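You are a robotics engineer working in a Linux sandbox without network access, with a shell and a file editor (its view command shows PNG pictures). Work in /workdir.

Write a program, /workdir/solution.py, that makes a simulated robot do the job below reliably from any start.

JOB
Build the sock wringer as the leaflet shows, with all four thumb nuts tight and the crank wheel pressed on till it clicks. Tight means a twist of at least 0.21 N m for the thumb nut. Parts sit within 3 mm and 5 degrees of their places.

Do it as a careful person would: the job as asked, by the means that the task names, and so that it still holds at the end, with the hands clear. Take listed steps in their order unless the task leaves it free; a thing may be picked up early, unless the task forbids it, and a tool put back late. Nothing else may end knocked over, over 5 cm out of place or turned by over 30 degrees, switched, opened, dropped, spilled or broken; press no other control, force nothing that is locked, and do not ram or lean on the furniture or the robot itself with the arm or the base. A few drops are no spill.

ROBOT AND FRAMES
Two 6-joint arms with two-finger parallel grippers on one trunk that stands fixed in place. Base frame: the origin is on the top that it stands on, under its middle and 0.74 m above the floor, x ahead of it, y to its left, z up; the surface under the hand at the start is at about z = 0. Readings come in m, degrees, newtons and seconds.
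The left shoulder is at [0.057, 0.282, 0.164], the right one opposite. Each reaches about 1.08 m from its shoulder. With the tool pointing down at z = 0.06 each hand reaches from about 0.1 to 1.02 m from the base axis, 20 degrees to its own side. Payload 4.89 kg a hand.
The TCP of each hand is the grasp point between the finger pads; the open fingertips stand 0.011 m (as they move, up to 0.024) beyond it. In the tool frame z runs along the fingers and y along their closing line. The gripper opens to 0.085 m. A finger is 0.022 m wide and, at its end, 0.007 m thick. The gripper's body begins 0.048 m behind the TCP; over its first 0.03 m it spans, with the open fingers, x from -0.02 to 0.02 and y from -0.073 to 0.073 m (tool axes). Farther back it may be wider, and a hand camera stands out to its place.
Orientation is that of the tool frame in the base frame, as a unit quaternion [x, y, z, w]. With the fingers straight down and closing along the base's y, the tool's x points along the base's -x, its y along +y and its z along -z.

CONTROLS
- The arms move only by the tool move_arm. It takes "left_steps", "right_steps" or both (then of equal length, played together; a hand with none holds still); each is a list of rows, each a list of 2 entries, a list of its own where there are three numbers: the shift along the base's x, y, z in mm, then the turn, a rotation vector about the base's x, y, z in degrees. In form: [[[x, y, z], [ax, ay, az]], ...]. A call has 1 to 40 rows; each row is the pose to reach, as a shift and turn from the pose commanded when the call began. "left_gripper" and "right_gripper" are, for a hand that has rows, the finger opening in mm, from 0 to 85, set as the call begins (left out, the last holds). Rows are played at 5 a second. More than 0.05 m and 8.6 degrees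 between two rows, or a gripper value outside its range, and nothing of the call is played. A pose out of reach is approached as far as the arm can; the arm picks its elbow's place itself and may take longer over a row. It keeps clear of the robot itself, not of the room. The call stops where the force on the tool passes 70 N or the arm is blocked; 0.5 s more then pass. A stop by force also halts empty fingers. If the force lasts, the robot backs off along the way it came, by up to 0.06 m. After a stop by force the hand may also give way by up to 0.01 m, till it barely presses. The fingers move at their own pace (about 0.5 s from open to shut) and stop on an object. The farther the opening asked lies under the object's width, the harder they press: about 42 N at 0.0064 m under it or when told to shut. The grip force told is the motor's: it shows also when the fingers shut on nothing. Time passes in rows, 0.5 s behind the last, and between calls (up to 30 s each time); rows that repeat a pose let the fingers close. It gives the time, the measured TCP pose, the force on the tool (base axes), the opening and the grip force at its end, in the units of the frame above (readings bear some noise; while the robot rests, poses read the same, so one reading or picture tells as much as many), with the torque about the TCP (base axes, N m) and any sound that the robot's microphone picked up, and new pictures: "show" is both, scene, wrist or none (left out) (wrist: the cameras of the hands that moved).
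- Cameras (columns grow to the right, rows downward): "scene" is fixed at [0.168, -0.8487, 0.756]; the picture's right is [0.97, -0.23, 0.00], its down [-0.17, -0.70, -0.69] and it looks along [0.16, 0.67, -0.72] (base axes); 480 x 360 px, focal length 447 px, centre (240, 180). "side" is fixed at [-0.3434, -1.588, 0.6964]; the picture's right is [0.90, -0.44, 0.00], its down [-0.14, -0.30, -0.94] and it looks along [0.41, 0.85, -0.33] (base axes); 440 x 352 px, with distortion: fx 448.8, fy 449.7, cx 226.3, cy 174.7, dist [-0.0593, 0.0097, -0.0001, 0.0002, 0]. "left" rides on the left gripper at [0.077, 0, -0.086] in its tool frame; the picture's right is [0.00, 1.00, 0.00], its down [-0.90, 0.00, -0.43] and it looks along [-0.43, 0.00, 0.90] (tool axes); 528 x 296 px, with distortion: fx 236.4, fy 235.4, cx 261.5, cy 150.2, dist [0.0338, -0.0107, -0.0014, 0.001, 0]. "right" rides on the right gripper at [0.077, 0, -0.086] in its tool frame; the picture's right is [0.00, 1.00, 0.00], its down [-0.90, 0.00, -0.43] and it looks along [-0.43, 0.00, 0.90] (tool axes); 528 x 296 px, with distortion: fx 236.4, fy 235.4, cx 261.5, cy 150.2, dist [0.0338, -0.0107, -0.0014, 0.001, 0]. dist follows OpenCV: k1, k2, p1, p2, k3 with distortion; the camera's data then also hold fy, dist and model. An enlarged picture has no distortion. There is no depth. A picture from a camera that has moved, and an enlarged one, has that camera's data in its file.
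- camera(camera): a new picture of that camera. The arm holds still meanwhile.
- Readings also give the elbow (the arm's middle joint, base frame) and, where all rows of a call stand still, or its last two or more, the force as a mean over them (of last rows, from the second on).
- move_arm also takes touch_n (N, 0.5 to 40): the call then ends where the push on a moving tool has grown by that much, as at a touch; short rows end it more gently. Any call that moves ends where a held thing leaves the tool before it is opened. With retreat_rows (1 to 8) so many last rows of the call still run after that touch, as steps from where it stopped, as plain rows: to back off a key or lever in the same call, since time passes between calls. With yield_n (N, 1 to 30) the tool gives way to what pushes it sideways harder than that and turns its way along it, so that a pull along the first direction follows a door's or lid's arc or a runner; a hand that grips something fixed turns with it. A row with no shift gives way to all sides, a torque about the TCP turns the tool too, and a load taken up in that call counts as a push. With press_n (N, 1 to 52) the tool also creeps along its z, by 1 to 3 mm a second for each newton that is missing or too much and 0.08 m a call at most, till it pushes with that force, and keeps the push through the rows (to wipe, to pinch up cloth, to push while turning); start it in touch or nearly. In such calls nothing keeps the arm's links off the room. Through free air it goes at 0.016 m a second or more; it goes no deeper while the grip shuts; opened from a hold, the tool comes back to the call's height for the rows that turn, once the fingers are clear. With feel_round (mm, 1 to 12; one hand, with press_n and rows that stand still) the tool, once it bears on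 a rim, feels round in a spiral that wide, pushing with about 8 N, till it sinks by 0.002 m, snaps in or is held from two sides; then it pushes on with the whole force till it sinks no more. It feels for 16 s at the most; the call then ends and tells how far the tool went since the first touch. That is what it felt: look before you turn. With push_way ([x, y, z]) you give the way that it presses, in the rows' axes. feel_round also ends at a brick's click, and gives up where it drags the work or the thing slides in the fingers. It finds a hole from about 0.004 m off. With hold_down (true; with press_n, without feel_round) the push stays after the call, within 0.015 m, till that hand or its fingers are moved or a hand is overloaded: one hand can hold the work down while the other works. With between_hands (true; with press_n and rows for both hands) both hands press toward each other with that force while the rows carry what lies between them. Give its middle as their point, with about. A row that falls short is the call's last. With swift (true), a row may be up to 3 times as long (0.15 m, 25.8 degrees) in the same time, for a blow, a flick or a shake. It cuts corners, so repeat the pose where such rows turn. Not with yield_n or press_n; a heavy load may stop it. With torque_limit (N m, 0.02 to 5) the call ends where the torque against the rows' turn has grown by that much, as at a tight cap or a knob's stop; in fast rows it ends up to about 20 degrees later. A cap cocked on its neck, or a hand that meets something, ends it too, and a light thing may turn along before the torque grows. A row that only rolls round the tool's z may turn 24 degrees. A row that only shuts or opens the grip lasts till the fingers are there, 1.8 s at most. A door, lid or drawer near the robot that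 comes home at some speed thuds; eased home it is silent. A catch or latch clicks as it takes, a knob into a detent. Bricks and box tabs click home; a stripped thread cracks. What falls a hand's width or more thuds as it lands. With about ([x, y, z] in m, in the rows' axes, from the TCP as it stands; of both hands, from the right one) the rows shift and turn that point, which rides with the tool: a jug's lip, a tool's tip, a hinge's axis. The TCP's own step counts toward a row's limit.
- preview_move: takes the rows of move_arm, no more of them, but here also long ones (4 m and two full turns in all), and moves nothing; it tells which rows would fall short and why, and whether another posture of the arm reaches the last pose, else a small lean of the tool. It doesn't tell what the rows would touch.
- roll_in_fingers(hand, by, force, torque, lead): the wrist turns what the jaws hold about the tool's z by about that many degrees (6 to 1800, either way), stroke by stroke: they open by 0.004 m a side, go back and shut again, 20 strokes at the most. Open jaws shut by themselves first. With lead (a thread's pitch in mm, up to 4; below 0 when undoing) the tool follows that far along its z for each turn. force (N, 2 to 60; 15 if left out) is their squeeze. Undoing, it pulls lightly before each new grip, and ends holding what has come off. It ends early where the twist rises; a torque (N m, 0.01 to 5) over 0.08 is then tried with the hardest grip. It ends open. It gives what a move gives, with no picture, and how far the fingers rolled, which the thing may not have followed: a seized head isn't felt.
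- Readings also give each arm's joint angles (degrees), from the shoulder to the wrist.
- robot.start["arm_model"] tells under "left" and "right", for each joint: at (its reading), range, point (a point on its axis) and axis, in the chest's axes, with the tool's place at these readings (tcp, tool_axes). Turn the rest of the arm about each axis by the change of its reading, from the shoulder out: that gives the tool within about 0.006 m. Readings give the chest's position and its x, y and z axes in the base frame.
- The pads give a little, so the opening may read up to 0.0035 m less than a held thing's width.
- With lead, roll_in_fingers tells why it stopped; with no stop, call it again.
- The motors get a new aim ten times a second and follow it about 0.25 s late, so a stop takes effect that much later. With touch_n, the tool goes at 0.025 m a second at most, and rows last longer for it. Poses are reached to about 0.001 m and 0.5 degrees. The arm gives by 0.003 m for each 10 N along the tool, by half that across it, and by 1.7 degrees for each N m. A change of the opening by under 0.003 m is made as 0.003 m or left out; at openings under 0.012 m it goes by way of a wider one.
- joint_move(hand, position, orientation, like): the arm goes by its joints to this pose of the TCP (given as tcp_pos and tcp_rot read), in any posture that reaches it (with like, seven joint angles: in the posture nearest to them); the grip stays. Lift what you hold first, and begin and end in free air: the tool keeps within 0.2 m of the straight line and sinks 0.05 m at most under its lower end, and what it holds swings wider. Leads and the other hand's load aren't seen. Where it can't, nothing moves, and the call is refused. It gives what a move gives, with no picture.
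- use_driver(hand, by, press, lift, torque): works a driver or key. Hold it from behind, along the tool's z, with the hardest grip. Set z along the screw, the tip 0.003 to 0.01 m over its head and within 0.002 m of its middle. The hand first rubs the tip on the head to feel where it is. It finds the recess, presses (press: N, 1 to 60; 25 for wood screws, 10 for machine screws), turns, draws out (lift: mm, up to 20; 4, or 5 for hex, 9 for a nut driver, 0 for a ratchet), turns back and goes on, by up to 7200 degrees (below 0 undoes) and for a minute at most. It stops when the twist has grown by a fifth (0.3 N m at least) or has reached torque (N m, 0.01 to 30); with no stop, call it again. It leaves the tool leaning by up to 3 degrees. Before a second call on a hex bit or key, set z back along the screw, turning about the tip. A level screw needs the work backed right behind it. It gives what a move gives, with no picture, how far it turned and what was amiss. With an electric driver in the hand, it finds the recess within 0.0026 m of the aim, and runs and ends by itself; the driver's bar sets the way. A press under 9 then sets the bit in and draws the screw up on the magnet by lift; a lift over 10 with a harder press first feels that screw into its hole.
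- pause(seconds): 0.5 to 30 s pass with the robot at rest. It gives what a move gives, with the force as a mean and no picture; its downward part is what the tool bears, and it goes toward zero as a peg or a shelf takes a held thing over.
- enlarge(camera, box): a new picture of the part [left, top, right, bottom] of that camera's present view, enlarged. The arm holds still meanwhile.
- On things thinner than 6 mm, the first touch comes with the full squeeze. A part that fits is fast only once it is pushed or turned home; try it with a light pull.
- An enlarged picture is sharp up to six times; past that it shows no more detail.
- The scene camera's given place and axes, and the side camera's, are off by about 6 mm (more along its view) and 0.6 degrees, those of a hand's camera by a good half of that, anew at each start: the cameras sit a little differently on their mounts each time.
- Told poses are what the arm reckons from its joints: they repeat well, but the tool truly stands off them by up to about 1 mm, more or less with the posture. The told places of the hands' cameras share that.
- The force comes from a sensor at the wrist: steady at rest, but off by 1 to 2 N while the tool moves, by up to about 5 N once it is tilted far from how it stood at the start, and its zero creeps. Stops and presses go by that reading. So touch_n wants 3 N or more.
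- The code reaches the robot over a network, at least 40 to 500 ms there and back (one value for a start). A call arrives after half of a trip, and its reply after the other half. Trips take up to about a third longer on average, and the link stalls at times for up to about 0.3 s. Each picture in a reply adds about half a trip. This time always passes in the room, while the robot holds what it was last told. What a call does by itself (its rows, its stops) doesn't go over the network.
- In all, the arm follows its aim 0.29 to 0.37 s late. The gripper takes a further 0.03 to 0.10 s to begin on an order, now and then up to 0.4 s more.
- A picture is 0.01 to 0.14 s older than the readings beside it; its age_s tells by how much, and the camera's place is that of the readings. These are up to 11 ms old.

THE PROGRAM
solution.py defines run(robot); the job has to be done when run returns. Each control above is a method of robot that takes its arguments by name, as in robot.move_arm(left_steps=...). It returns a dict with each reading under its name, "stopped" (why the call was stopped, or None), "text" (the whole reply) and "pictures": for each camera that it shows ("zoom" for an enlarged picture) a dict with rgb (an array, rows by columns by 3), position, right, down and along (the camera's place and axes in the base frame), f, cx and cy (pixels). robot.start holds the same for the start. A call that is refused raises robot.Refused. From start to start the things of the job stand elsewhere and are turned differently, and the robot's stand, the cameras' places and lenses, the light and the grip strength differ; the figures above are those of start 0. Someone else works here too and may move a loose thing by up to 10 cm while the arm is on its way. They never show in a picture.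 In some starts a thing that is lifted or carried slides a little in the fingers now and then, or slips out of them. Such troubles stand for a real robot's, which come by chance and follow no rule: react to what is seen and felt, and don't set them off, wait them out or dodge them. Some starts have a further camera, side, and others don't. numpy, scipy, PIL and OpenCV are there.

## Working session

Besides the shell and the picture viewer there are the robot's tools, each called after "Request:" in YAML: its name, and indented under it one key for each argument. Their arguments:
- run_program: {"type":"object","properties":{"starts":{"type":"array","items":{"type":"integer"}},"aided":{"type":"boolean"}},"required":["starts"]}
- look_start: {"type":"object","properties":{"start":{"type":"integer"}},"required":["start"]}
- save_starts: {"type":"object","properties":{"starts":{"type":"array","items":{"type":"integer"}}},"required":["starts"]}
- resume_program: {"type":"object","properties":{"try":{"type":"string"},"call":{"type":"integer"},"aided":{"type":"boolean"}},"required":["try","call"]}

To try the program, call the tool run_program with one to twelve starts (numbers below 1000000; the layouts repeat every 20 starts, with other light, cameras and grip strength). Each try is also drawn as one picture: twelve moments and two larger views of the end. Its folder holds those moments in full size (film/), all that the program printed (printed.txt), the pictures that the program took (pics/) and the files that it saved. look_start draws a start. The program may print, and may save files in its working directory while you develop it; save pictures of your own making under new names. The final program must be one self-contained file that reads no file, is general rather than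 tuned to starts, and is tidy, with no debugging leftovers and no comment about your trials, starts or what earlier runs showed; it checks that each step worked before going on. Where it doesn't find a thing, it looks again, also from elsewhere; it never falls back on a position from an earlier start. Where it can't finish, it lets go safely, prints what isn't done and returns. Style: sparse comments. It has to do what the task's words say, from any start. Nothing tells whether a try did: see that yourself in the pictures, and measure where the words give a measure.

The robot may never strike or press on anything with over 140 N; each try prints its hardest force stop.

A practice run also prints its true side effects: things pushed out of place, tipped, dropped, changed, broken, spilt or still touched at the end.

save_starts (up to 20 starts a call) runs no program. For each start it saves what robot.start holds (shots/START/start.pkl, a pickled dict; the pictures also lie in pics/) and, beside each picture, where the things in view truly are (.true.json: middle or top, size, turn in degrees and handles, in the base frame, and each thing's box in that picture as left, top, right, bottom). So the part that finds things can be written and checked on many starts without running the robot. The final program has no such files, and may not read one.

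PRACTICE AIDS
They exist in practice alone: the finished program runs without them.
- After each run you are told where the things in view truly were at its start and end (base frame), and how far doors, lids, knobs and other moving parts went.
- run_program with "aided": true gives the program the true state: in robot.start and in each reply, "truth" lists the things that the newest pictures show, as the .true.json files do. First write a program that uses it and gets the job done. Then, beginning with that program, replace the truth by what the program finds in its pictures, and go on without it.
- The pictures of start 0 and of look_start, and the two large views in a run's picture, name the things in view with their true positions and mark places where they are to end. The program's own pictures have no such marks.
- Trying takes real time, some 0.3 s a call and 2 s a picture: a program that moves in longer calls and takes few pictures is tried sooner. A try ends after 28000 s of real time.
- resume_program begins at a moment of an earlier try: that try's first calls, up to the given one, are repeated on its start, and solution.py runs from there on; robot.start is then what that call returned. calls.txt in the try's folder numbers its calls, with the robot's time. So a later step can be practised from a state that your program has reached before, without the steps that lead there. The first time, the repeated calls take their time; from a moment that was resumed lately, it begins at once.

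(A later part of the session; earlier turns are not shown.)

View /workdir/pics/a.png

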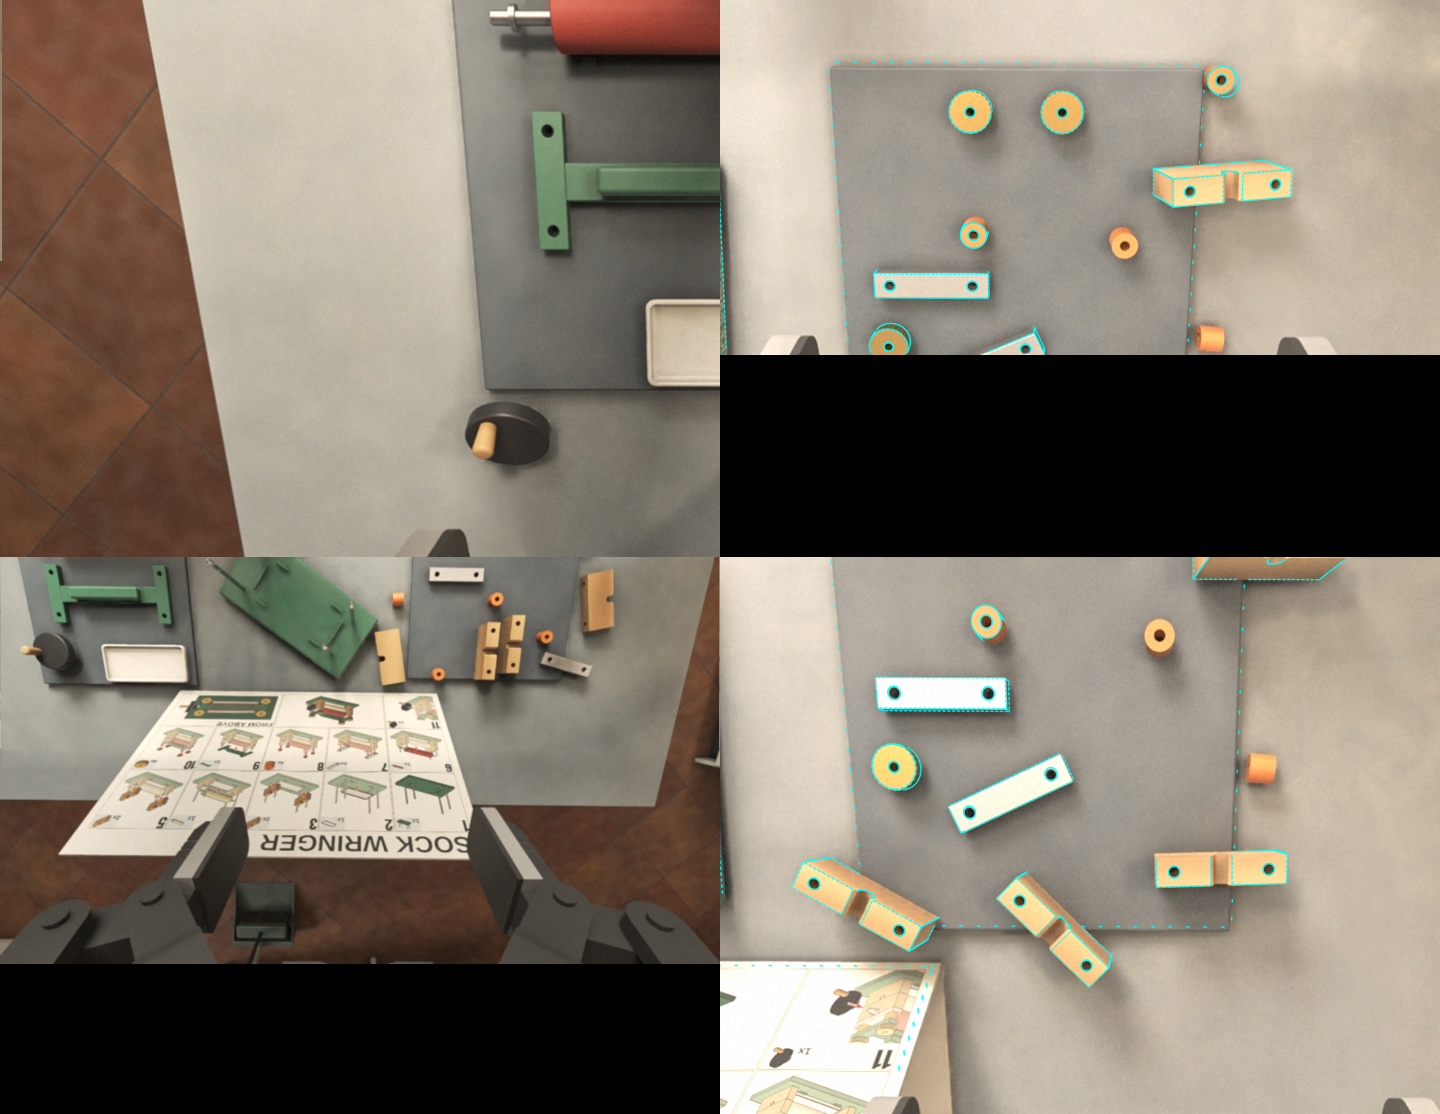

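```bash
cd /workdir; wc -l src/*.py; cat src/d_find.py
```

```text
   118 src/a_geometry.py
   324 src/b_shapes.py
   219 src/c_fit.py
   245 src/d_find.py
   285 src/e_arm.py
   357 src/f_plan.py
   231 src/g_bench.py
   409 src/h_job.py
  2188 total
# ---------------------------------------------------------------- finding things

def likeness(kind, tints):
    middle, spread = np.float32(kind.tint)
    hue, off = middle * np.float32((1, 1, 0)), tints[..., :3] - middle
    pale = np.clip(-(off @ hue) / (hue @ hue + 0.01), 0, tints[..., 3])[..., None] * hue
    return np.exp(-0.7 * np.sum(((off + pale) / (spread - np.abs(pale) / 3)) ** 2, -1) ** 2)


def resting(shape, R, x, y, ground):
    return placed(R, (x, y, ground - (shape.cloud @ R[2, :3]).min()))


def edge_field(view, shrink):
    """Each pixel's edge strength, as a complex number that points at twice the edge's angle."""
    image = cv2.resize(view.rgb, None, fx=shrink, fy=shrink, interpolation=cv2.INTER_AREA)
    image = cv2.GaussianBlur(image.astype(np.float32), (0, 0), 0.8)
    slopes = cv2.Sobel(image, -1, 1, 0) / 4 + 1j * cv2.Sobel(image, -1, 0, 1) / 4
    edges = np.sum(slopes ** 2, -1)
    return (edges / (np.abs(edges) + (4 + 0.09 * image.mean(-1)) ** 2)).astype(np.complex64)


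def search(kind, view, region, ground, others):
    """Slides the kind's outline over a region (low and high corner); gives (score, pose) of the peaks."""
    shape, pad = kind.shape, 250
    grain = max(1.4 * MM, shape.reach / 35)
    middle = np.r_[np.mean(region, 0), 0]
    shrink = min(1.0, max(view.eye[2], view.local(middle)[2] * (np.ptp(region, axis=0).max() < 0.3)) / view.f / grain)
    edges = edge_field(view, shrink)
    tints = cv2.resize(view.tints, edges.shape[::-1], interpolation=cv2.INTER_AREA)
    colours = np.pad(likeness(kind, tints), pad)
    edges = np.pad(edges, pad)
    height, width = edges.shape
    step = np.clip(15 * np.floor(np.degrees(2.6 * grain / shape.reach) / 11), 5, 30)
    rests = [[resting(shape, turn(EZ, yaw) @ turn(axis, tilt), 0, 0, 0) for yaw in np.arange(0, span, step) - span // 2]
             for axis, tilt, span in kind.rests]
    cell = min(44 * grain, 0.15)
    cells = [np.linspace(a, b, int(np.ceil((b - a) / cell)) * 2 + 1)[1::2] for a, b in zip(*region)]
    found = []
    for x, y in itertools.product(*cells):
        spot = np.array([x, y, ground(x, y)])
        top = spot + rests[0][0][:3, 3]
        corners = view.project(top + np.array([(1, 1, 0), (1, -1, 0), (-1, 1, 0), (-1, -1, 0)]) * cell / 2)
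        if view.local(top)[2] < 0.05 or angle(view.eye - top, EZ) > 58 or not view.inside(corners, -20).any():
            continue
        low, high = (np.clip(f(corners, 0) * shrink, -30, (width - 2 * pad + 30, height - 2 * pad + 30)).astype(int) + pad
                     for f in (np.min, np.max))
        if ndimage.uniform_filter(colours[low[1]:high[1] + 1, low[0]:high[0] + 1], 5).max() < 0.3:
            continue
        u, v = np.meshgrid(np.arange(low[0], high[0] + 1), np.arange(low[1], high[1] + 1))
        places = (v * width + u).ravel()[:, None]
        for turns in rests:
            scores = []
            for rest in turns:
                T = moved(rest, spot)
                centre = view.project(T[:3, 3])
                _, pixels, normals, weights = view.edges(shape, T)
                skip = len(pixels) // 70 + 1
                offsets = np.rint((pixels[::skip] - centre) * shrink).astype(int) @ (1, width)
                pattern = weights[::skip] * (normals[::skip] @ (1, -1j)) ** 2 / max(weights[::skip].sum(), 1)
                score = (edges.take(places + offsets, mode="clip") @ pattern.astype(np.complex64)).real
                faces = view.faces(shape, T)
                offsets = np.rint((view.project(faces[::len(faces) // 25 + 1]) - centre) * shrink).astype(int) @ (1, width)
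                scores.append(score + 0.6 * colours.take(places + offsets, mode="clip").sum(1) / max(len(offsets), 1))
            best = np.max(scores, 0).reshape(u.shape)
            for i in np.flatnonzero((best == ndimage.maximum_filter(best, 7)) & (best > 0.45)):
                rest = turns[np.argmax(np.array(scores)[:, i])]
                pixel = (np.array([[u.flat[i], v.flat[i]]]) - pad + 0.5) / shrink - 0.5
                at = view.ground(pixel, spot[2] + rest[2, 3])[0]
                at = view.ground(pixel, ground(*at[:2]) + rest[2, 3])[0]
                if view.unhidden(at[None] + (0, 0, 0.01), others)[0]:
                    found.append((best.flat[i], placed(rest, at)))
    return found


def rate(kind, fitted, views, others):
    """Adds to a fit how much of the thing's faces has the kind's colour."""
    shares = []
    for view in views:
        faces = view.faces(kind.shape, fitted.pose)
        faces = faces[view.inside(view.project(faces))]
        faces = faces[view.unhidden(faces, others)]
        if len(faces):
            shares.append(likeness(kind, sample(view.tints, view.project(faces)[None])[0]))
    fitted.colour = float(np.concatenate(shares).mean()) if shares else 0.0
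    return fitted


def showing(views, T, shape):
    """The views that show a thing. Two cameras never quite agree, so only the better placed one counts."""
    at = T[:3, 3]
    views = [v for v in views if v.local(at)[2] > 0.03 and v.inside(v.project(at), -0.5 * v.f * shape.reach / v.local(at)[2])]
    best = min(views, key=lambda v: angle(v.eye - at, EZ) + 60 * (not v.inside(v.project(at), 10)), default=None)
    return [v for v in views if v.mount is best.mount]


def spun(T, views):
    """The crank's pose, turned about its axis till its handle lies where the views show wood."""
    turns = [T @ turn(EZ, a) for a in range(0, 360, 6)]
    handles = np.array([apply(U, [(0.018, 0, z) for z in (0.01, 0.015, 0.02, 0.025)]) for U in turns])
    wood = sum(likeness(KINDS["block"], sample(v.tints, v.project(handles))).sum(1) for v in views)
    return turns[np.argmax(ndimage.gaussian_filter1d(wood, 1.5, mode="wrap"))] if views else T


def refine(kind, T, views, others, thorough=False):
    """The best fit near a rough pose; a thorough one also starts from tilted and turned poses."""
    shape, views = kind.shape, showing(views, T, kind.shape)
    coarse = max(1.0, shape.reach / 0.06)
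    reaches = (4 * coarse, 2.5 * coarse, 1.5, 1, 0.6)
    if any(kind is KINDS[name] for name in FIXTURES):
        return rate(kind, fit(shape, T, views, others, (7 * coarse, *reaches), FLAT), views, others)
    if kind is KINDS["crank"]:
        T = spun(fit(shape, spun(T, views), views, others, reaches).pose, views)
    best = rate(kind, fit(shape, T, views, others, reaches), views, others)
    if thorough:
        lean = 10 if shape.reach > 0.04 else 20
        starts = [moved(T, z * EZ) for z in (-0.004, 0.004)] + [T @ turn(axis, s * lean) for s in (-1, 1) for axis in np.eye(3)]
        for start in starts + [None] * (kind.flip is not None):
            start = best.pose @ kind.flip if start is None else start
            other = rate(kind, fit(shape, start, views, others, reaches), views, others)
            best = other if other.score > best.score + 0.01 else best
    return best


def overlap(shape, T, other, U):
    """Whether two things would share their room."""
    if distance(T, U) > shape.reach + other.reach:
        return False
    if shape.reach > other.reach:
        shape, T, other, U = other, U, shape, T
    return other.depth(apply(inv(U) @ T, 0.65 * shape.cloud[::2])).min() < 0


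def detect(name, views, region, ground, others, count):
    """Up to `count` things of a kind in a region, the surest first."""
    kind = KINDS[name]
    hints = sorted((hint for v in views for hint in search(kind, v, region, ground, others)), key=lambda h: -h[0])
    solid = [o for o in others if name in BOARDS or all(o[0] is not SHAPES[b] for b in BOARDS)]
    tried, fits = [], []
    for _, T in hints:
        if len(tried) >= 5 * count + (15 if name in BOARDS else 5):
            break
        near = [U for U in tried if distance(T, U) < 0.5 * kind.shape.reach]
        if len(near) >= 4 or any(angle(T[:3, 2], U[:3, 2]) < 20 and (kind.round or abs(T[:3, 0] @ U[:3, 0]) > 0.95)
                                 and distance(T, U) < 0.006 for U in near):
            continue
        if not any(overlap(kind.shape, T, *other) for other in solid):
            tried.append(T)
            fits.append(refine(kind, T, views, others))
    chosen = []
    for f in sorted(fits, key=lambda f: -f.support * f.count ** 0.5 if name in FIXTURES else -f.score):
        known = solid + [(kind.shape, g.pose) for g in chosen]
        if len(chosen) < count and not any(overlap(kind.shape, f.pose, *other) for other in known):
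            chosen.append(f if f.support > 0.5 else refine(kind, f.pose, views, others, thorough=True))
    return chosen



class Evidence:
    """What a view shows of a kind of thing at one grain, for rating many poses at once."""

    def __init__(self, kind, view, middle, grain, others):
        self.view, self.shrink = view, min(1.0, np.linalg.norm(view.eye - middle) / view.f / grain)
        edges = edge_field(view, self.shrink)
        colours = likeness(kind, cv2.resize(view.tints, edges.shape[::-1], interpolation=cv2.INTER_AREA))
        self.edges, self.colours = np.pad(edges, 1), np.pad(colours, 1)
        depths = np.full(self.colours.shape, np.inf)
        for shape, T in others:
            local = view.local(apply(T, shape.cloud))
            np.minimum.at(depths.ravel(), self.index(local), local[:, 2])
        self.depths = ndimage.minimum_filter(depths, 2 + (grain < 3 * MM))
        self.depths[[0, -1]] = self.depths[:, [0, -1]] = 0

    def index(self, local):
        height, width = self.colours.shape
        pixels = ((self.view.pixels(local) + 0.5) * self.shrink + 1).astype(int)
        return np.clip(pixels[..., 1], 0, height - 1) * width + np.clip(pixels[..., 0], 0, width - 1)

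    def read(self, image, local, unseen):
        """The image at points of the camera's frame; `unseen` where a known thing is in front."""
        index = self.index(local)
        return np.where(local[..., 2] < self.depths.take(index), image.take(index), unseen)

    def rate(self, shape, R, at):
        rows, lines, skin = (np.arange(len(a))[::len(a) // n + 1] for a, n in ((shape.rows, 50), (shape.outlines, 12), (shape.skin, 24)))
        density = len(shape.outlines) / max(len(lines), 1) * len(rows) / len(shape.rows)
        rows, lines, skin = shape.rows[rows], shape.outlines[lines], shape.skin[skin]
        sight = unit(np.einsum("nji,nj->ni", R, self.view.eye - at))
        aside = lines[:, 3:4] * unit(np.cross(EZ, sight))[:, None]
        own = np.concatenate([np.broadcast_to(rows[:, :3], (len(R), len(rows), 3)), lines[:, :3] + aside, lines[:, :3] - aside], 1)
        seen = np.maximum(sight @ rows[:, 6:9].T, sight @ rows[:, 9:12].T) > 0.06
        weights = np.hstack([seen * rows[:, 12], density * np.linalg.norm(sight[:, :2], axis=1)[:, None] * np.tile(lines[:, 5], 2)])
        to_camera, origin = R.swapaxes(1, 2) @ self.view.pose[:3, :3], self.view.local(at)[:, None]
        local = own @ to_camera + origin
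        run = np.vstack([rows[:, 3:6], np.tile(EZ, (2 * len(lines), 1))]) @ to_camera
        run = (run[..., :2] - local[..., :2] * run[..., 2:] / local[..., 2:]) @ (1, 1j)
        agreement = -(self.read(self.edges, local, 0) * run.conj() ** 2).real / np.maximum(np.abs(run), 0.3) ** 2
        return (weights * agreement).sum(1) / weights.sum(1) + 0.6 * self.read(self.colours, 0.8 * skin @ to_camera + origin, 0.2).mean(1)


def buried(shape, R, at, others):
    """For many poses, the share of a thing that would lie inside the table or other things."""
    core = 0.75 * shape.cloud[::len(shape.cloud) // 14] @ R.swapaxes(1, 2) + at[:, None]
    inside = core[..., 2] < 0
    for other, U in others:
        near = other.depth(apply(inv(U), at)) < shape.reach
        inside[near] |= other.depth(apply(inv(U), core[near])) < -2 * MM
    return inside.mean(1)


def locate(kind, views, box, others):
    """The best fit of a thing that may lie anyhow within a box: many random poses, each bettered by small trials."""
    shape, random = kind.shape, np.random.default_rng(0)
    coarse, middle = np.clip(shape.reach / 10, 2.5 * MM, 6 * MM), np.mean(box, 0)
    levels = [[Evidence(kind, view, middle, grain, others) for view in views] for grain in (coarse, coarse / 2)]

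    def rating(level, R, at):
        return np.mean([evidence.rate(shape, R, at) for evidence in level], 0) - buried(shape, R, at, others)

    at = random.uniform(*box, (400000, 3))
    colours = np.array([e.read(e.colours, e.view.local(at), np.nan) for e in levels[0]])
    odds = (np.nansum(colours, 0) / (np.isfinite(colours).sum(0) + 0.3)) ** 4 + 1e-9
    at = at[random.choice(len(at), 40000, p=odds / odds.sum())]
    turns = Rotation.from_rotvec(np.outer(random.uniform(0, 2 * np.pi, len(at)), EZ))
    rests = np.array([turn(axis, degrees)[:3, :3] for axis, degrees, _ in kind.rests])
    R = turns.as_matrix() @ rests[random.integers(len(rests), size=len(at))]
    R[::2] = Rotation.from_quat(random.normal(size=(len(at) // 2, 4))).as_matrix()
    scores = np.concatenate([rating(levels[0], *part) for part in zip(np.split(R, 8), np.split(at, 8))])
    radii = np.array([np.linalg.norm(np.delete(shape.cloud, k, 1), axis=1).max() for k in range(3)])
    for level, count, step in ((levels[0], 240, coarse), (levels[1], 50, coarse / 2)):
        order = np.argsort(-scores)
        cells = np.column_stack([at[order] // (3 * step), np.abs(R[order, 2]) // 0.4])
        keep = order[np.sort(np.unique(cells, axis=0, return_index=True)[1])[:count]]
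        R, at, each = R[keep], at[keep], np.arange(len(keep))
        for spread in step * np.geomspace(1.2, 0.3, 12):
            trials = random.normal(size=(len(keep), 12, 6)) * spread * (np.arange(12) > 0)[:, None]
            turns = Rotation.from_rotvec(trials[..., 3:].reshape(-1, 3) / radii).as_matrix()
            R, at = np.repeat(R, 12, 0) @ turns, np.repeat(at, 12, 0) + trials[..., :3].reshape(-1, 3)
            scores = rating(level, R, at)
            best = 12 * each + scores.reshape(-1, 12).argmax(1)
            R, at, scores = R[best], at[best], scores[best]
    fits = sorted((refine(kind, pose(R[i], at[i]), views, others) for i in np.argsort(-scores)[:10]), key=lambda f: -f.score)
    fits = [refine(kind, f.pose, views, others, thorough=True) for f in fits[:3]]
    clear = [f for f in fits if buried(shape, f.pose[None, :3, :3], f.pose[None, :3, 3], others)[0] < 0.2]
    return max(clear, key=lambda f: f.score, default=Fit(np.eye(4)))
```

```bash
cd /workdir; cat src/a_geometry.py src/b_shapes.py
```

```text
"""Builds the sock wringer: finds each part by fitting its model to the hand cameras'
pictures, plans a clear grasp, sets the part in its place and checks that it sits."""
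import collections
import functools
import itertools
from contextlib import suppress
from dataclasses import dataclass, field

import cv2
import numpy as np
from scipy import ndimage
from scipy.spatial import cKDTree
from scipy.spatial.transform import Rotation

cv2.setNumThreads(1)

MM = 0.001
EX, EY, EZ = np.eye(3)


class Failure(Exception):
    """A step did not work."""


# ---------------------------------------------------------------- poses

def unit(v):
    v = np.asarray(v, float)
    return v / np.maximum(np.linalg.norm(v, axis=-1, keepdims=True), 1e-12)


def pose(rot=None, at=(0, 0, 0)):
    T = np.eye(4)
    if rot is not None:
        T[:3, :3] = rot
    T[:3, 3] = at
    return T


def rotation(vector):
    return cv2.Rodrigues(np.asarray(vector, float))[0]


def rotvec(R):
    return Rotation.from_matrix(R[:3, :3]).as_rotvec()


def turn(axis, degrees):
    return pose(rotation(unit(axis) * np.radians(degrees)))


def shift(x=0.0, y=0.0, z=0.0):
    return pose(at=(x, y, z))


def inv(T):
    return pose(T[:3, :3].T, -T[:3, :3].T @ T[:3, 3])


def apply(T, points):
    return np.asarray(points) @ T[:3, :3].T + T[:3, 3]


def moved(T, by):
    return pose(T[:3, :3], T[:3, 3] + by)


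def placed(T, at):
    return pose(T[:3, :3], at)


def nudged(T, step):
    """T shifted by step[:3] and turned about its own origin by step[3:]."""
    return pose(rotation(step[3:]) @ T[:3, :3], T[:3, 3] + step[:3])


def blend(A, B, t):
    return nudged(A, t * np.r_[B[:3, 3] - A[:3, 3], rotvec(B @ inv(A))])


def distance(A, B):
    return float(np.linalg.norm(A[:3, 3] - B[:3, 3]))


def angle(a, b):
    return float(np.degrees(np.arccos(np.clip(unit(a) @ unit(b), -1, 1))))


def tilt(T):
    """How far a tool pose is from pointing straight down."""
    return float(np.degrees(np.arccos(np.clip(-T[2, 2], -1, 1))))


def twist(A, B):
    trace = np.sum(A[:3, :3] * B[:3, :3])
    return float(np.degrees(np.arccos(np.clip((trace - 1) / 2, -1, 1))))


def heading(v):
    return float(np.degrees(np.arctan2(v[1], v[0])))


def aligning(a, b):
    """The least turn that takes direction a to direction b."""
    axis = np.cross(a, b)
    if np.linalg.norm(axis) < 1e-9:
        axis = np.cross(a, EX if abs(unit(a)[0]) < 0.9 else EY)
    return turn(axis, angle(a, b))


def frame(y, z, at=(0, 0, 0)):
    z = unit(z)
    y = unit(y - z * (z @ y))
    return pose(np.column_stack([np.cross(y, z), y, z]), at)


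DOWN = frame(EY, -EZ)

# ---------------------------------------------------------------- models of the parts

class Shape:
    """Boxes and upright cylinders, with the edges that show in a picture. Built in mm."""

    def __init__(self, step):
        self.step = step
        self.boxes, self.drums, self.outlines = [], [], []
        self.rows, self.skin_rows = [], []

    def line(self, a, b, n1, n2=None, weight=1.0, fillet=0.0):
        a, b = np.array(a, float), np.array(b, float)
        count = max(2, round(np.linalg.norm(b - a) / self.step))
        n2 = n1 if n2 is None else n2
        for t in (np.arange(count) + 0.5) / count:
            self.rows.append([*(a + t * (b - a)) * MM, *unit(b - a), *n1, *n2, weight, fillet * MM])

    def ring(self, centre, radius, face, wall=True, weight=1.0, fillet=0.0):
        count = max(14, round(2 * np.pi * radius / self.step))
        for a in np.arange(count) * 2 * np.pi / count:
            out = np.array([np.cos(a), np.sin(a), 0])
            self.rows.append([*(centre + radius * out) * MM, *np.cross(EZ, out), *face * EZ,
                              *(out if wall else face * EZ), weight, fillet * MM])

    def box(self, centre, size, edges=True, skin=True, fillet=0.0):
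        centre, half = np.array(centre, float), np.array(size, float) / 2
        self.boxes.append((centre * MM, half * MM))
        axes = np.eye(3)
        for i, j, k in ((0, 1, 2), (1, 2, 0), (2, 0, 1)):
            for s, t in itertools.product((-1, 1), repeat=2):
                mid = centre + s * half * axes[j] + t * half * axes[k]
                if edges:
                    run = (half[i] - fillet) * axes[i]
                    self.line(mid - run, mid + run, s * axes[j], t * axes[k], fillet=fillet)
            if skin:
                for s, u, v in itertools.product((-1, 1), self.spread(half[j]), self.spread(half[k])):
                    point = centre + s * half * axes[i] + u * axes[j] + v * axes[k]
                    self.skin_rows.append([*point * MM, *s * axes[i]])

    def drum(self, x, y, z0, z1, radius, rims=(True, True), skin=True, sides=True, fillet=0.0):
        self.drums.append((np.array([x, y, (z0 + z1) / 2]) * MM, radius * MM, (z1 - z0) / 2 * MM))
        for z, face, drawn in ((z0, -1, rims[0]), (z1, 1, rims[1])):
            if drawn:
                self.ring(np.array([x, y, z]), radius, face, fillet=fillet)
        if sides:
            self.outline(x, y, z0 + fillet, z1 - fillet, radius, radius)
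        if skin:
            for a in np.radians(np.arange(0, 360, 30)):
                out = np.array([np.cos(a), np.sin(a), 0])
                for z in self.spread((z1 - z0) / 2):
                    self.skin_rows.append([*([x, y, (z0 + z1) / 2 + z] + radius * out) * MM, *out])
                for (z, face), r in itertools.product(((z0, -1), (z1, 1)), (0.6, 0.8)):
                    self.skin_rows.append([*([x, y, z] + r * radius * out) * MM, *face * EZ])

    def outline(self, x, y, z0, z1, r0, r1, weight=1.0):
        count = max(2, round((z1 - z0) / self.step))
        for t in (np.arange(count) + 0.5) / count:
            self.outlines.append([x * MM, y * MM, (z0 + t * (z1 - z0)) * MM, (r0 + t * (r1 - r0)) * MM,
                                  (r1 - r0) / (z1 - z0), weight])

    def holes(self, places, heights, radius, weight=1.0):
        for (x, y), (z, face) in itertools.product(places, zip(heights, (-1, 1))):
            self.ring(np.array([x, y, z]), radius, face, wall=False, weight=weight)

    def spread(self, half):
        count = max(2, round(half / self.step))
        return ((np.arange(count) + 0.5) / count * 2 - 1) * half

    def done(self, spacing=3 * MM):
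        self.rows = np.array(self.rows).reshape(-1, 14)
        self.outlines = np.array(self.outlines).reshape(-1, 6)
        skin = np.array(self.skin_rows).reshape(-1, 6)
        self.skin, self.skin_normals = skin[:, :3], skin[:, 3:]
        cloud = []
        for centre, half in self.boxes:
            grid = np.stack(np.meshgrid(*[np.linspace(-h, h, int(2 * h / spacing) + 2) for h in half]), -1)
            grid = grid.reshape(-1, 3)
            cloud.append(centre + grid[(np.abs(grid) > half - 1e-6).any(1)])
        for centre, radius, half in self.drums:
            heights = np.linspace(-half, half, int(2 * half / spacing) + 2)
            radii = np.linspace(0, radius, int(radius / spacing) + 2)[:-1]
            for r, z in [(radius, z) for z in heights] + list(itertools.product(radii, (-half, half))):
                a = np.linspace(0, 2 * np.pi, int(2 * np.pi * r / spacing) + 2, endpoint=False)
                cloud.append(centre + np.column_stack([r * np.cos(a), r * np.sin(a), np.full(len(a), z)]))
        self.cloud = np.vstack(cloud)
        self.reach = np.linalg.norm(self.cloud, axis=1).max()
        self.low, self.high = self.cloud.min(0), self.cloud.max(0)
        return self

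    def depth(self, points):
        """Signed distance of points (own frame) from the surface."""
        best = np.full(points.shape[:-1], np.inf)
        x, y, z = np.moveaxis(points, -1, 0)
        for centre, half in self.boxes:
            a, b, c = np.abs(x - centre[0]) - half[0], np.abs(y - centre[1]) - half[1], np.abs(z - centre[2]) - half[2]
            outside = np.sqrt(np.maximum(a, 0) ** 2 + np.maximum(b, 0) ** 2 + np.maximum(c, 0) ** 2)
            best = np.minimum(best, outside + np.minimum(np.maximum(np.maximum(a, b), c), 0))
        for centre, radius, half in self.drums:
            a, b = np.hypot(x - centre[0], y - centre[1]) - radius, np.abs(z - centre[2]) - half
            best = np.minimum(best, np.hypot(np.maximum(a, 0), np.maximum(b, 0)) + np.minimum(np.maximum(a, b), 0))
        return best

    def hides(self, points, eye, grow):
        """Which points (own frame) are hidden from the eye by this shape, grown by a margin."""
        ray = eye - points
        ray = np.where(np.abs(ray) < 1e-9, 1e-9, ray)
        hidden = np.zeros(len(points), bool)
        for centre, half in self.boxes:
            a, b = (centre - half - grow - points) / ray, (centre + half + grow - points) / ray
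            hidden |= np.maximum(np.minimum(a, b).max(1), 0) < np.minimum(np.maximum(a, b).min(1), 1)
        for centre, radius, half in self.drums:
            p = points - centre
            qa = ray[:, 0] ** 2 + ray[:, 1] ** 2
            mid = -(p[:, 0] * ray[:, 0] + p[:, 1] * ray[:, 1]) / qa
            square = mid ** 2 - (p[:, 0] ** 2 + p[:, 1] ** 2 - (radius + grow) ** 2) / qa
            root = np.sqrt(np.maximum(square, 0))
            a, b = (-half - grow - p[:, 2]) / ray[:, 2], (half + grow - p[:, 2]) / ray[:, 2]
            near = np.maximum(np.maximum(np.minimum(a, b), mid - root), 0)
            hidden |= near < np.minimum(np.minimum(np.maximum(a, b), mid + root), 1)
        return hidden

    def edges(self, eye):
        """Points, tangents and weights of the edges seen from the eye."""
        rows = self.rows
        sight = unit(eye - rows[:, :3])
        f1, f2 = np.sum(sight * rows[:, 6:9], 1), np.sum(sight * rows[:, 9:12], 1)
        outer = np.minimum(f1, f2) < 0.06
        # An inner edge right beside the outline can't be told from it.
        seen = (np.maximum(f1, f2) > 0.06) & (outer | (np.minimum(f1, f2) > 0.1))
        points, weights = rows[:, :3], rows[:, 12]
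        if rows[:, 13].any():
            both = rows[:, 6:9] + rows[:, 9:12]
            out = unit(np.cross(rows[:, 3:6], sight))
            out *= np.sign(np.sum(out * both, 1))[:, None]
            points = points + rows[:, 13:] * (np.where(outer[:, None], out, unit(both)) - both)
            weights = weights * np.where(outer | (rows[:, 13] < 0.6 * MM), 1, 0.15)
        found = [np.column_stack([points, rows[:, 3:6], weights, rows[:, :3]])[seen]]
        lines = self.outlines
        if len(lines):
            away = eye - lines[:, :3]
            span = np.hypot(away[:, 0], away[:, 1])
            ratio = (lines[:, 3] + lines[:, 4] * away[:, 2]) / np.maximum(span, 1e-9)
            seen = (np.abs(ratio) < 0.9) & (span > 0.2 * np.abs(away[:, 2]))
            for side in (-1, 1):
                a = np.arctan2(away[:, 1], away[:, 0]) + side * np.arccos(np.clip(ratio, -1, 1))
                out = np.column_stack([np.cos(a), np.sin(a), 0 * a])
                points = lines[:, :3] + lines[:, 3:4] * out
                found.append(np.column_stack([points, unit(EZ + lines[:, 4:5] * out), lines[:, 5], points])[seen])
        found = np.vstack(found)
        if len(self.boxes) + len(self.drums) > 1:
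            found = found[~self.hides(found[:, 7:], eye, -0.3 * MM)]
        return found[:, :3], found[:, 3:6], found[:, 6]


class Group:
    """Several shapes, each with its pose, that are fitted as one."""

    def __init__(self, members):
        self.members = members

    def edges(self, eye):
        found = []
        for shape, T in self.members:
            points, tangents, weights = shape.edges(apply(inv(T), eye))
            rows = np.column_stack([apply(T, points), tangents @ T[:3, :3].T, weights])
            for other, U in self.members:
                if U is not T:
                    rows = rows[~other.hides(apply(inv(U), rows[:, :3]), apply(inv(U), eye), 0.4 * MM)]
            found.append(rows)
        found = np.vstack(found)
        return found[:, :3], found[:, 3:6], found[:, 6]


STUD_X, STUD_Y, STUD_TOP, LEDGE, DECK, BOARD, HANDLE_FOOT = 80, 29, 139, 125, 16, 8, 126


def make_base():
    s = Shape(4)
    s.box((0, 0, 10), (220, 110, 12), fillet=3.4)
    for x, y in itertools.product((-STUD_X, STUD_X), (-STUD_Y, STUD_Y)):
        s.drum(x, y, 0, STUD_TOP, 3, rims=(False, False), skin=False, sides=False)
        s.outline(x, y, DECK + 5, LEDGE - 2, 3, 3)
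    for x, y in itertools.product((-49, 49), (-31, 31)):
        s.box((x, y, DECK + 2), (20, 3, 4), edges=False, skin=False)
    return s.done()


def make_block():
    s = Shape(3)
    top, notch, mouth = 18.5, 4.6, 6.5
    s.box((0, 0, -5.5), (80, 18, 26), edges=False)
    for side in (-1, 1):
        s.box((side * 23, 0, 0), (34, 18, 37), edges=False)
        for face in (-1, 1):
            y, out = face * 9, face * EY
            s.line((side * mouth, y, top), (side * 40, y, top), out, EZ)
            s.line((side * 40, y, -top), (side * 40, y, top), out, side * EX)
            s.line((side * 40, -9, face * top), (side * 40, 9, face * top), face * EZ, side * EX)
            s.line((0, y, -top), (side * 40, y, -top), out, -EZ)
            s.line((side * notch, y, top - 6.4), (side * notch, y, top - 2), out)
            for a, b in ((0, 45), (45, 90)):
                s.line(*[(side * notch * np.sin(t), y, top - 6.4 - notch * np.cos(t)) for t in np.radians([a, b])], out)
        s.line((side * mouth, -9, top), (side * mouth, 9, top), EZ, weight=0.5)
    s.holes([(-STUD_Y, 0), (STUD_Y, 0)], (-top, top), 3.5)
    return s.done()


def make_plate():
    s = Shape(3)
    s.box((0, 0, 0), (80, 18, 10), fillet=0.58)
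    s.holes([(-STUD_Y, 0), (STUD_Y, 0)], (-5, 5), 3.8)
    return s.done()


def make_spring():
    s = Shape(2)
    s.drum(0, 0, -8, 8, 8.9)
    s.holes([(0, 0)], (-8, 8), 3.55)
    return s.done()


def make_nut():
    s = Shape(2)
    s.drum(0, 0, -2.5, 7.5, 13.6)
    s.drum(0, 0, -7.5, -2.5, 7, rims=(True, False), skin=False)
    s.holes([(0, 0)], (-7.5, 7.5), 3.25, weight=3)
    return s.done()


def make_roller(driven):
    s = Shape(4)
    end = 107 if driven else 91
    s.drum(0, 0, -69, 69, 17.9, fillet=1.8)
    s.drum(0, 0, -91, end, 4, rims=(False, False), skin=False, sides=False)
    s.outline(0, 0, -89, end - 2, 3.8, 3.8, 0.5)
    for z, face in ((-91, -1), (end, 1)):
        s.ring(np.array([0, 0, z]), 3.8, face, weight=0.5, fillet=1.5)
    if driven:
        s.drum(0, 0, 91.5, 94.5, 7, skin=False)
    return s.done()


def make_bridge():
    s = Shape(4)
    for side in (-1, 1):
        s.box((side * STUD_X, 0, 0), (18, 80, 10))
        for face in (-1, 1):
            s.line((-71, side * 11, face * 5), (71, side * 11, face * 5), side * EY, face * EZ)
    s.box((0, 0, 0), (150, 22, 10), edges=False)
    s.box((0, 0, 9), (100, 16, 16), fillet=2)
    s.holes(list(itertools.product((-STUD_X, STUD_X), (-STUD_Y, STUD_Y))), (-5, 5), 3.6)
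    return s.done()


def make_tray():
    s = Shape(4)
    s.box((0, 0, 0), (128, 56, 10), edges=False)
    for side, face in itertools.product((-1, 1), repeat=2):
        s.line((-57, side * 28, face * 5), (57, side * 28, face * 5), side * EY, face * EZ, fillet=0.8)
        s.line((side * 64, -21, face * 5), (side * 64, 21, face * 5), side * EX, face * EZ, fillet=0.8)
    return s.done()


def make_crank():
    s = Shape(3)
    s.drum(0, 0, -6, 6, 26.9, fillet=1.3)
    s.drum(0, 0, -18, -6, 10, rims=(True, False), skin=False)
    s.drum(18, 0, 6, 28.3, 5.3, rims=(False, False), skin=False, sides=False)
    s.outline(18, 0, 7, 25, 5.2, 6.3, 2)
    s.ring(np.array([18, 0, 28.3]), 6.3, 1, weight=2, fillet=3)
    return s.done()


def make_board(length, width):
    s = Shape(12)
    s.box((0, 0, 0), (length, width, BOARD))
    return s.done(0.05)


def make_leaflet():
    s = Shape(12)
    s.box((0, 0, 0), (2, 420, 297))
    s.done(0.05)
    s.boxes.append((np.array([0.06, 0, -0.06]), np.array([0.06, 0.21, 0.1])))
    return s


@dataclass
class Kind:
    """A kind of thing. Its tint is a middle and a spread (see View.tints); its rests are the
    ways it can lie: axis and degrees of tilt, and the span of headings that look different.
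    Its flip turns it over into a pose that is easily mistaken for it."""
    shape: Shape
    count: int
    tint: tuple
    rests: list
    round: bool = False
    flip: np.ndarray = None


OVER = turn(EX, 180)
GREEN = ((-0.28, -0.17, -0.3), (0.19, 0.13, 1.5))
SLATE = ((-0.02, 0.03, -0.4), (0.07, 0.07, 0.5))
KINDS = {
    "leaflet": Kind(make_leaflet(), 1, ((0.05, -0.07, 0.6), (0.12, 0.12, 0.55)), [(EY, 30, 20)]),
    "base": Kind(make_base(), 1, GREEN, [(EX, 0, 180)]),
    "parts board": Kind(make_board(300, 250), 1, SLATE, [(EX, 0, 180)]),
    "roller board": Kind(make_board(320, 250), 1, SLATE, [(EX, 0, 180)]),
    "drive roller": Kind(make_roller(True), 1, ((0.7, -0.09, -0.5), (0.35, 0.16, 1.5)), [(EY, 90, 360)], True, OVER),
    "lower roller": Kind(make_roller(False), 1, ((0.11, -0.2, 0.1), (0.09, 0.11, 1.2)), [(EY, 90, 180)], True),
    "bridge": Kind(make_bridge(), 1, GREEN, [(EX, 0, 180)], False, OVER),
    "tray": Kind(make_tray(), 1, ((0.04, -0.04, 0.6), (0.09, 0.09, 0.55)), [(EX, 0, 180)]),
    "block": Kind(make_block(), 4, ((0.26, -0.35, 0), (0.16, 0.15, 2)), [(EX, 0, 180), (EX, 90, 360)], False, OVER),
    "crank": Kind(make_crank(), 1, ((0.01, 0, -0.8), (0.09, 0.09, 0.75)), [(EX, 0, 360), (EY, 36, 360)], False, OVER),
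    "nut": Kind(make_nut(), 4, ((0.17, -0.6, 0), (0.2, 0.33, 2)),
                [(EY, 0, 1), (EY, 40, 360), (EY, 180, 1)], True, shift(z=5 * MM) @ OVER),
    "spring": Kind(make_spring(), 4, ((0.6, -0.53, -0.3), (0.27, 0.25, 2)),
                   [(EY, 0, 1), (EY, 30, 360), (EY, 90, 180)], True),
    "plate": Kind(make_plate(), 2, ((0.03, -0.02, 0.3), (0.13, 0.13, 1.2)), [(EX, 0, 180)]),
}
SHAPES = {name: kind.shape for name, kind in KINDS.items()}
BOARDS = ("roller board", "parts board")
FIXTURES = ("leaflet", "base", *BOARDS)
```

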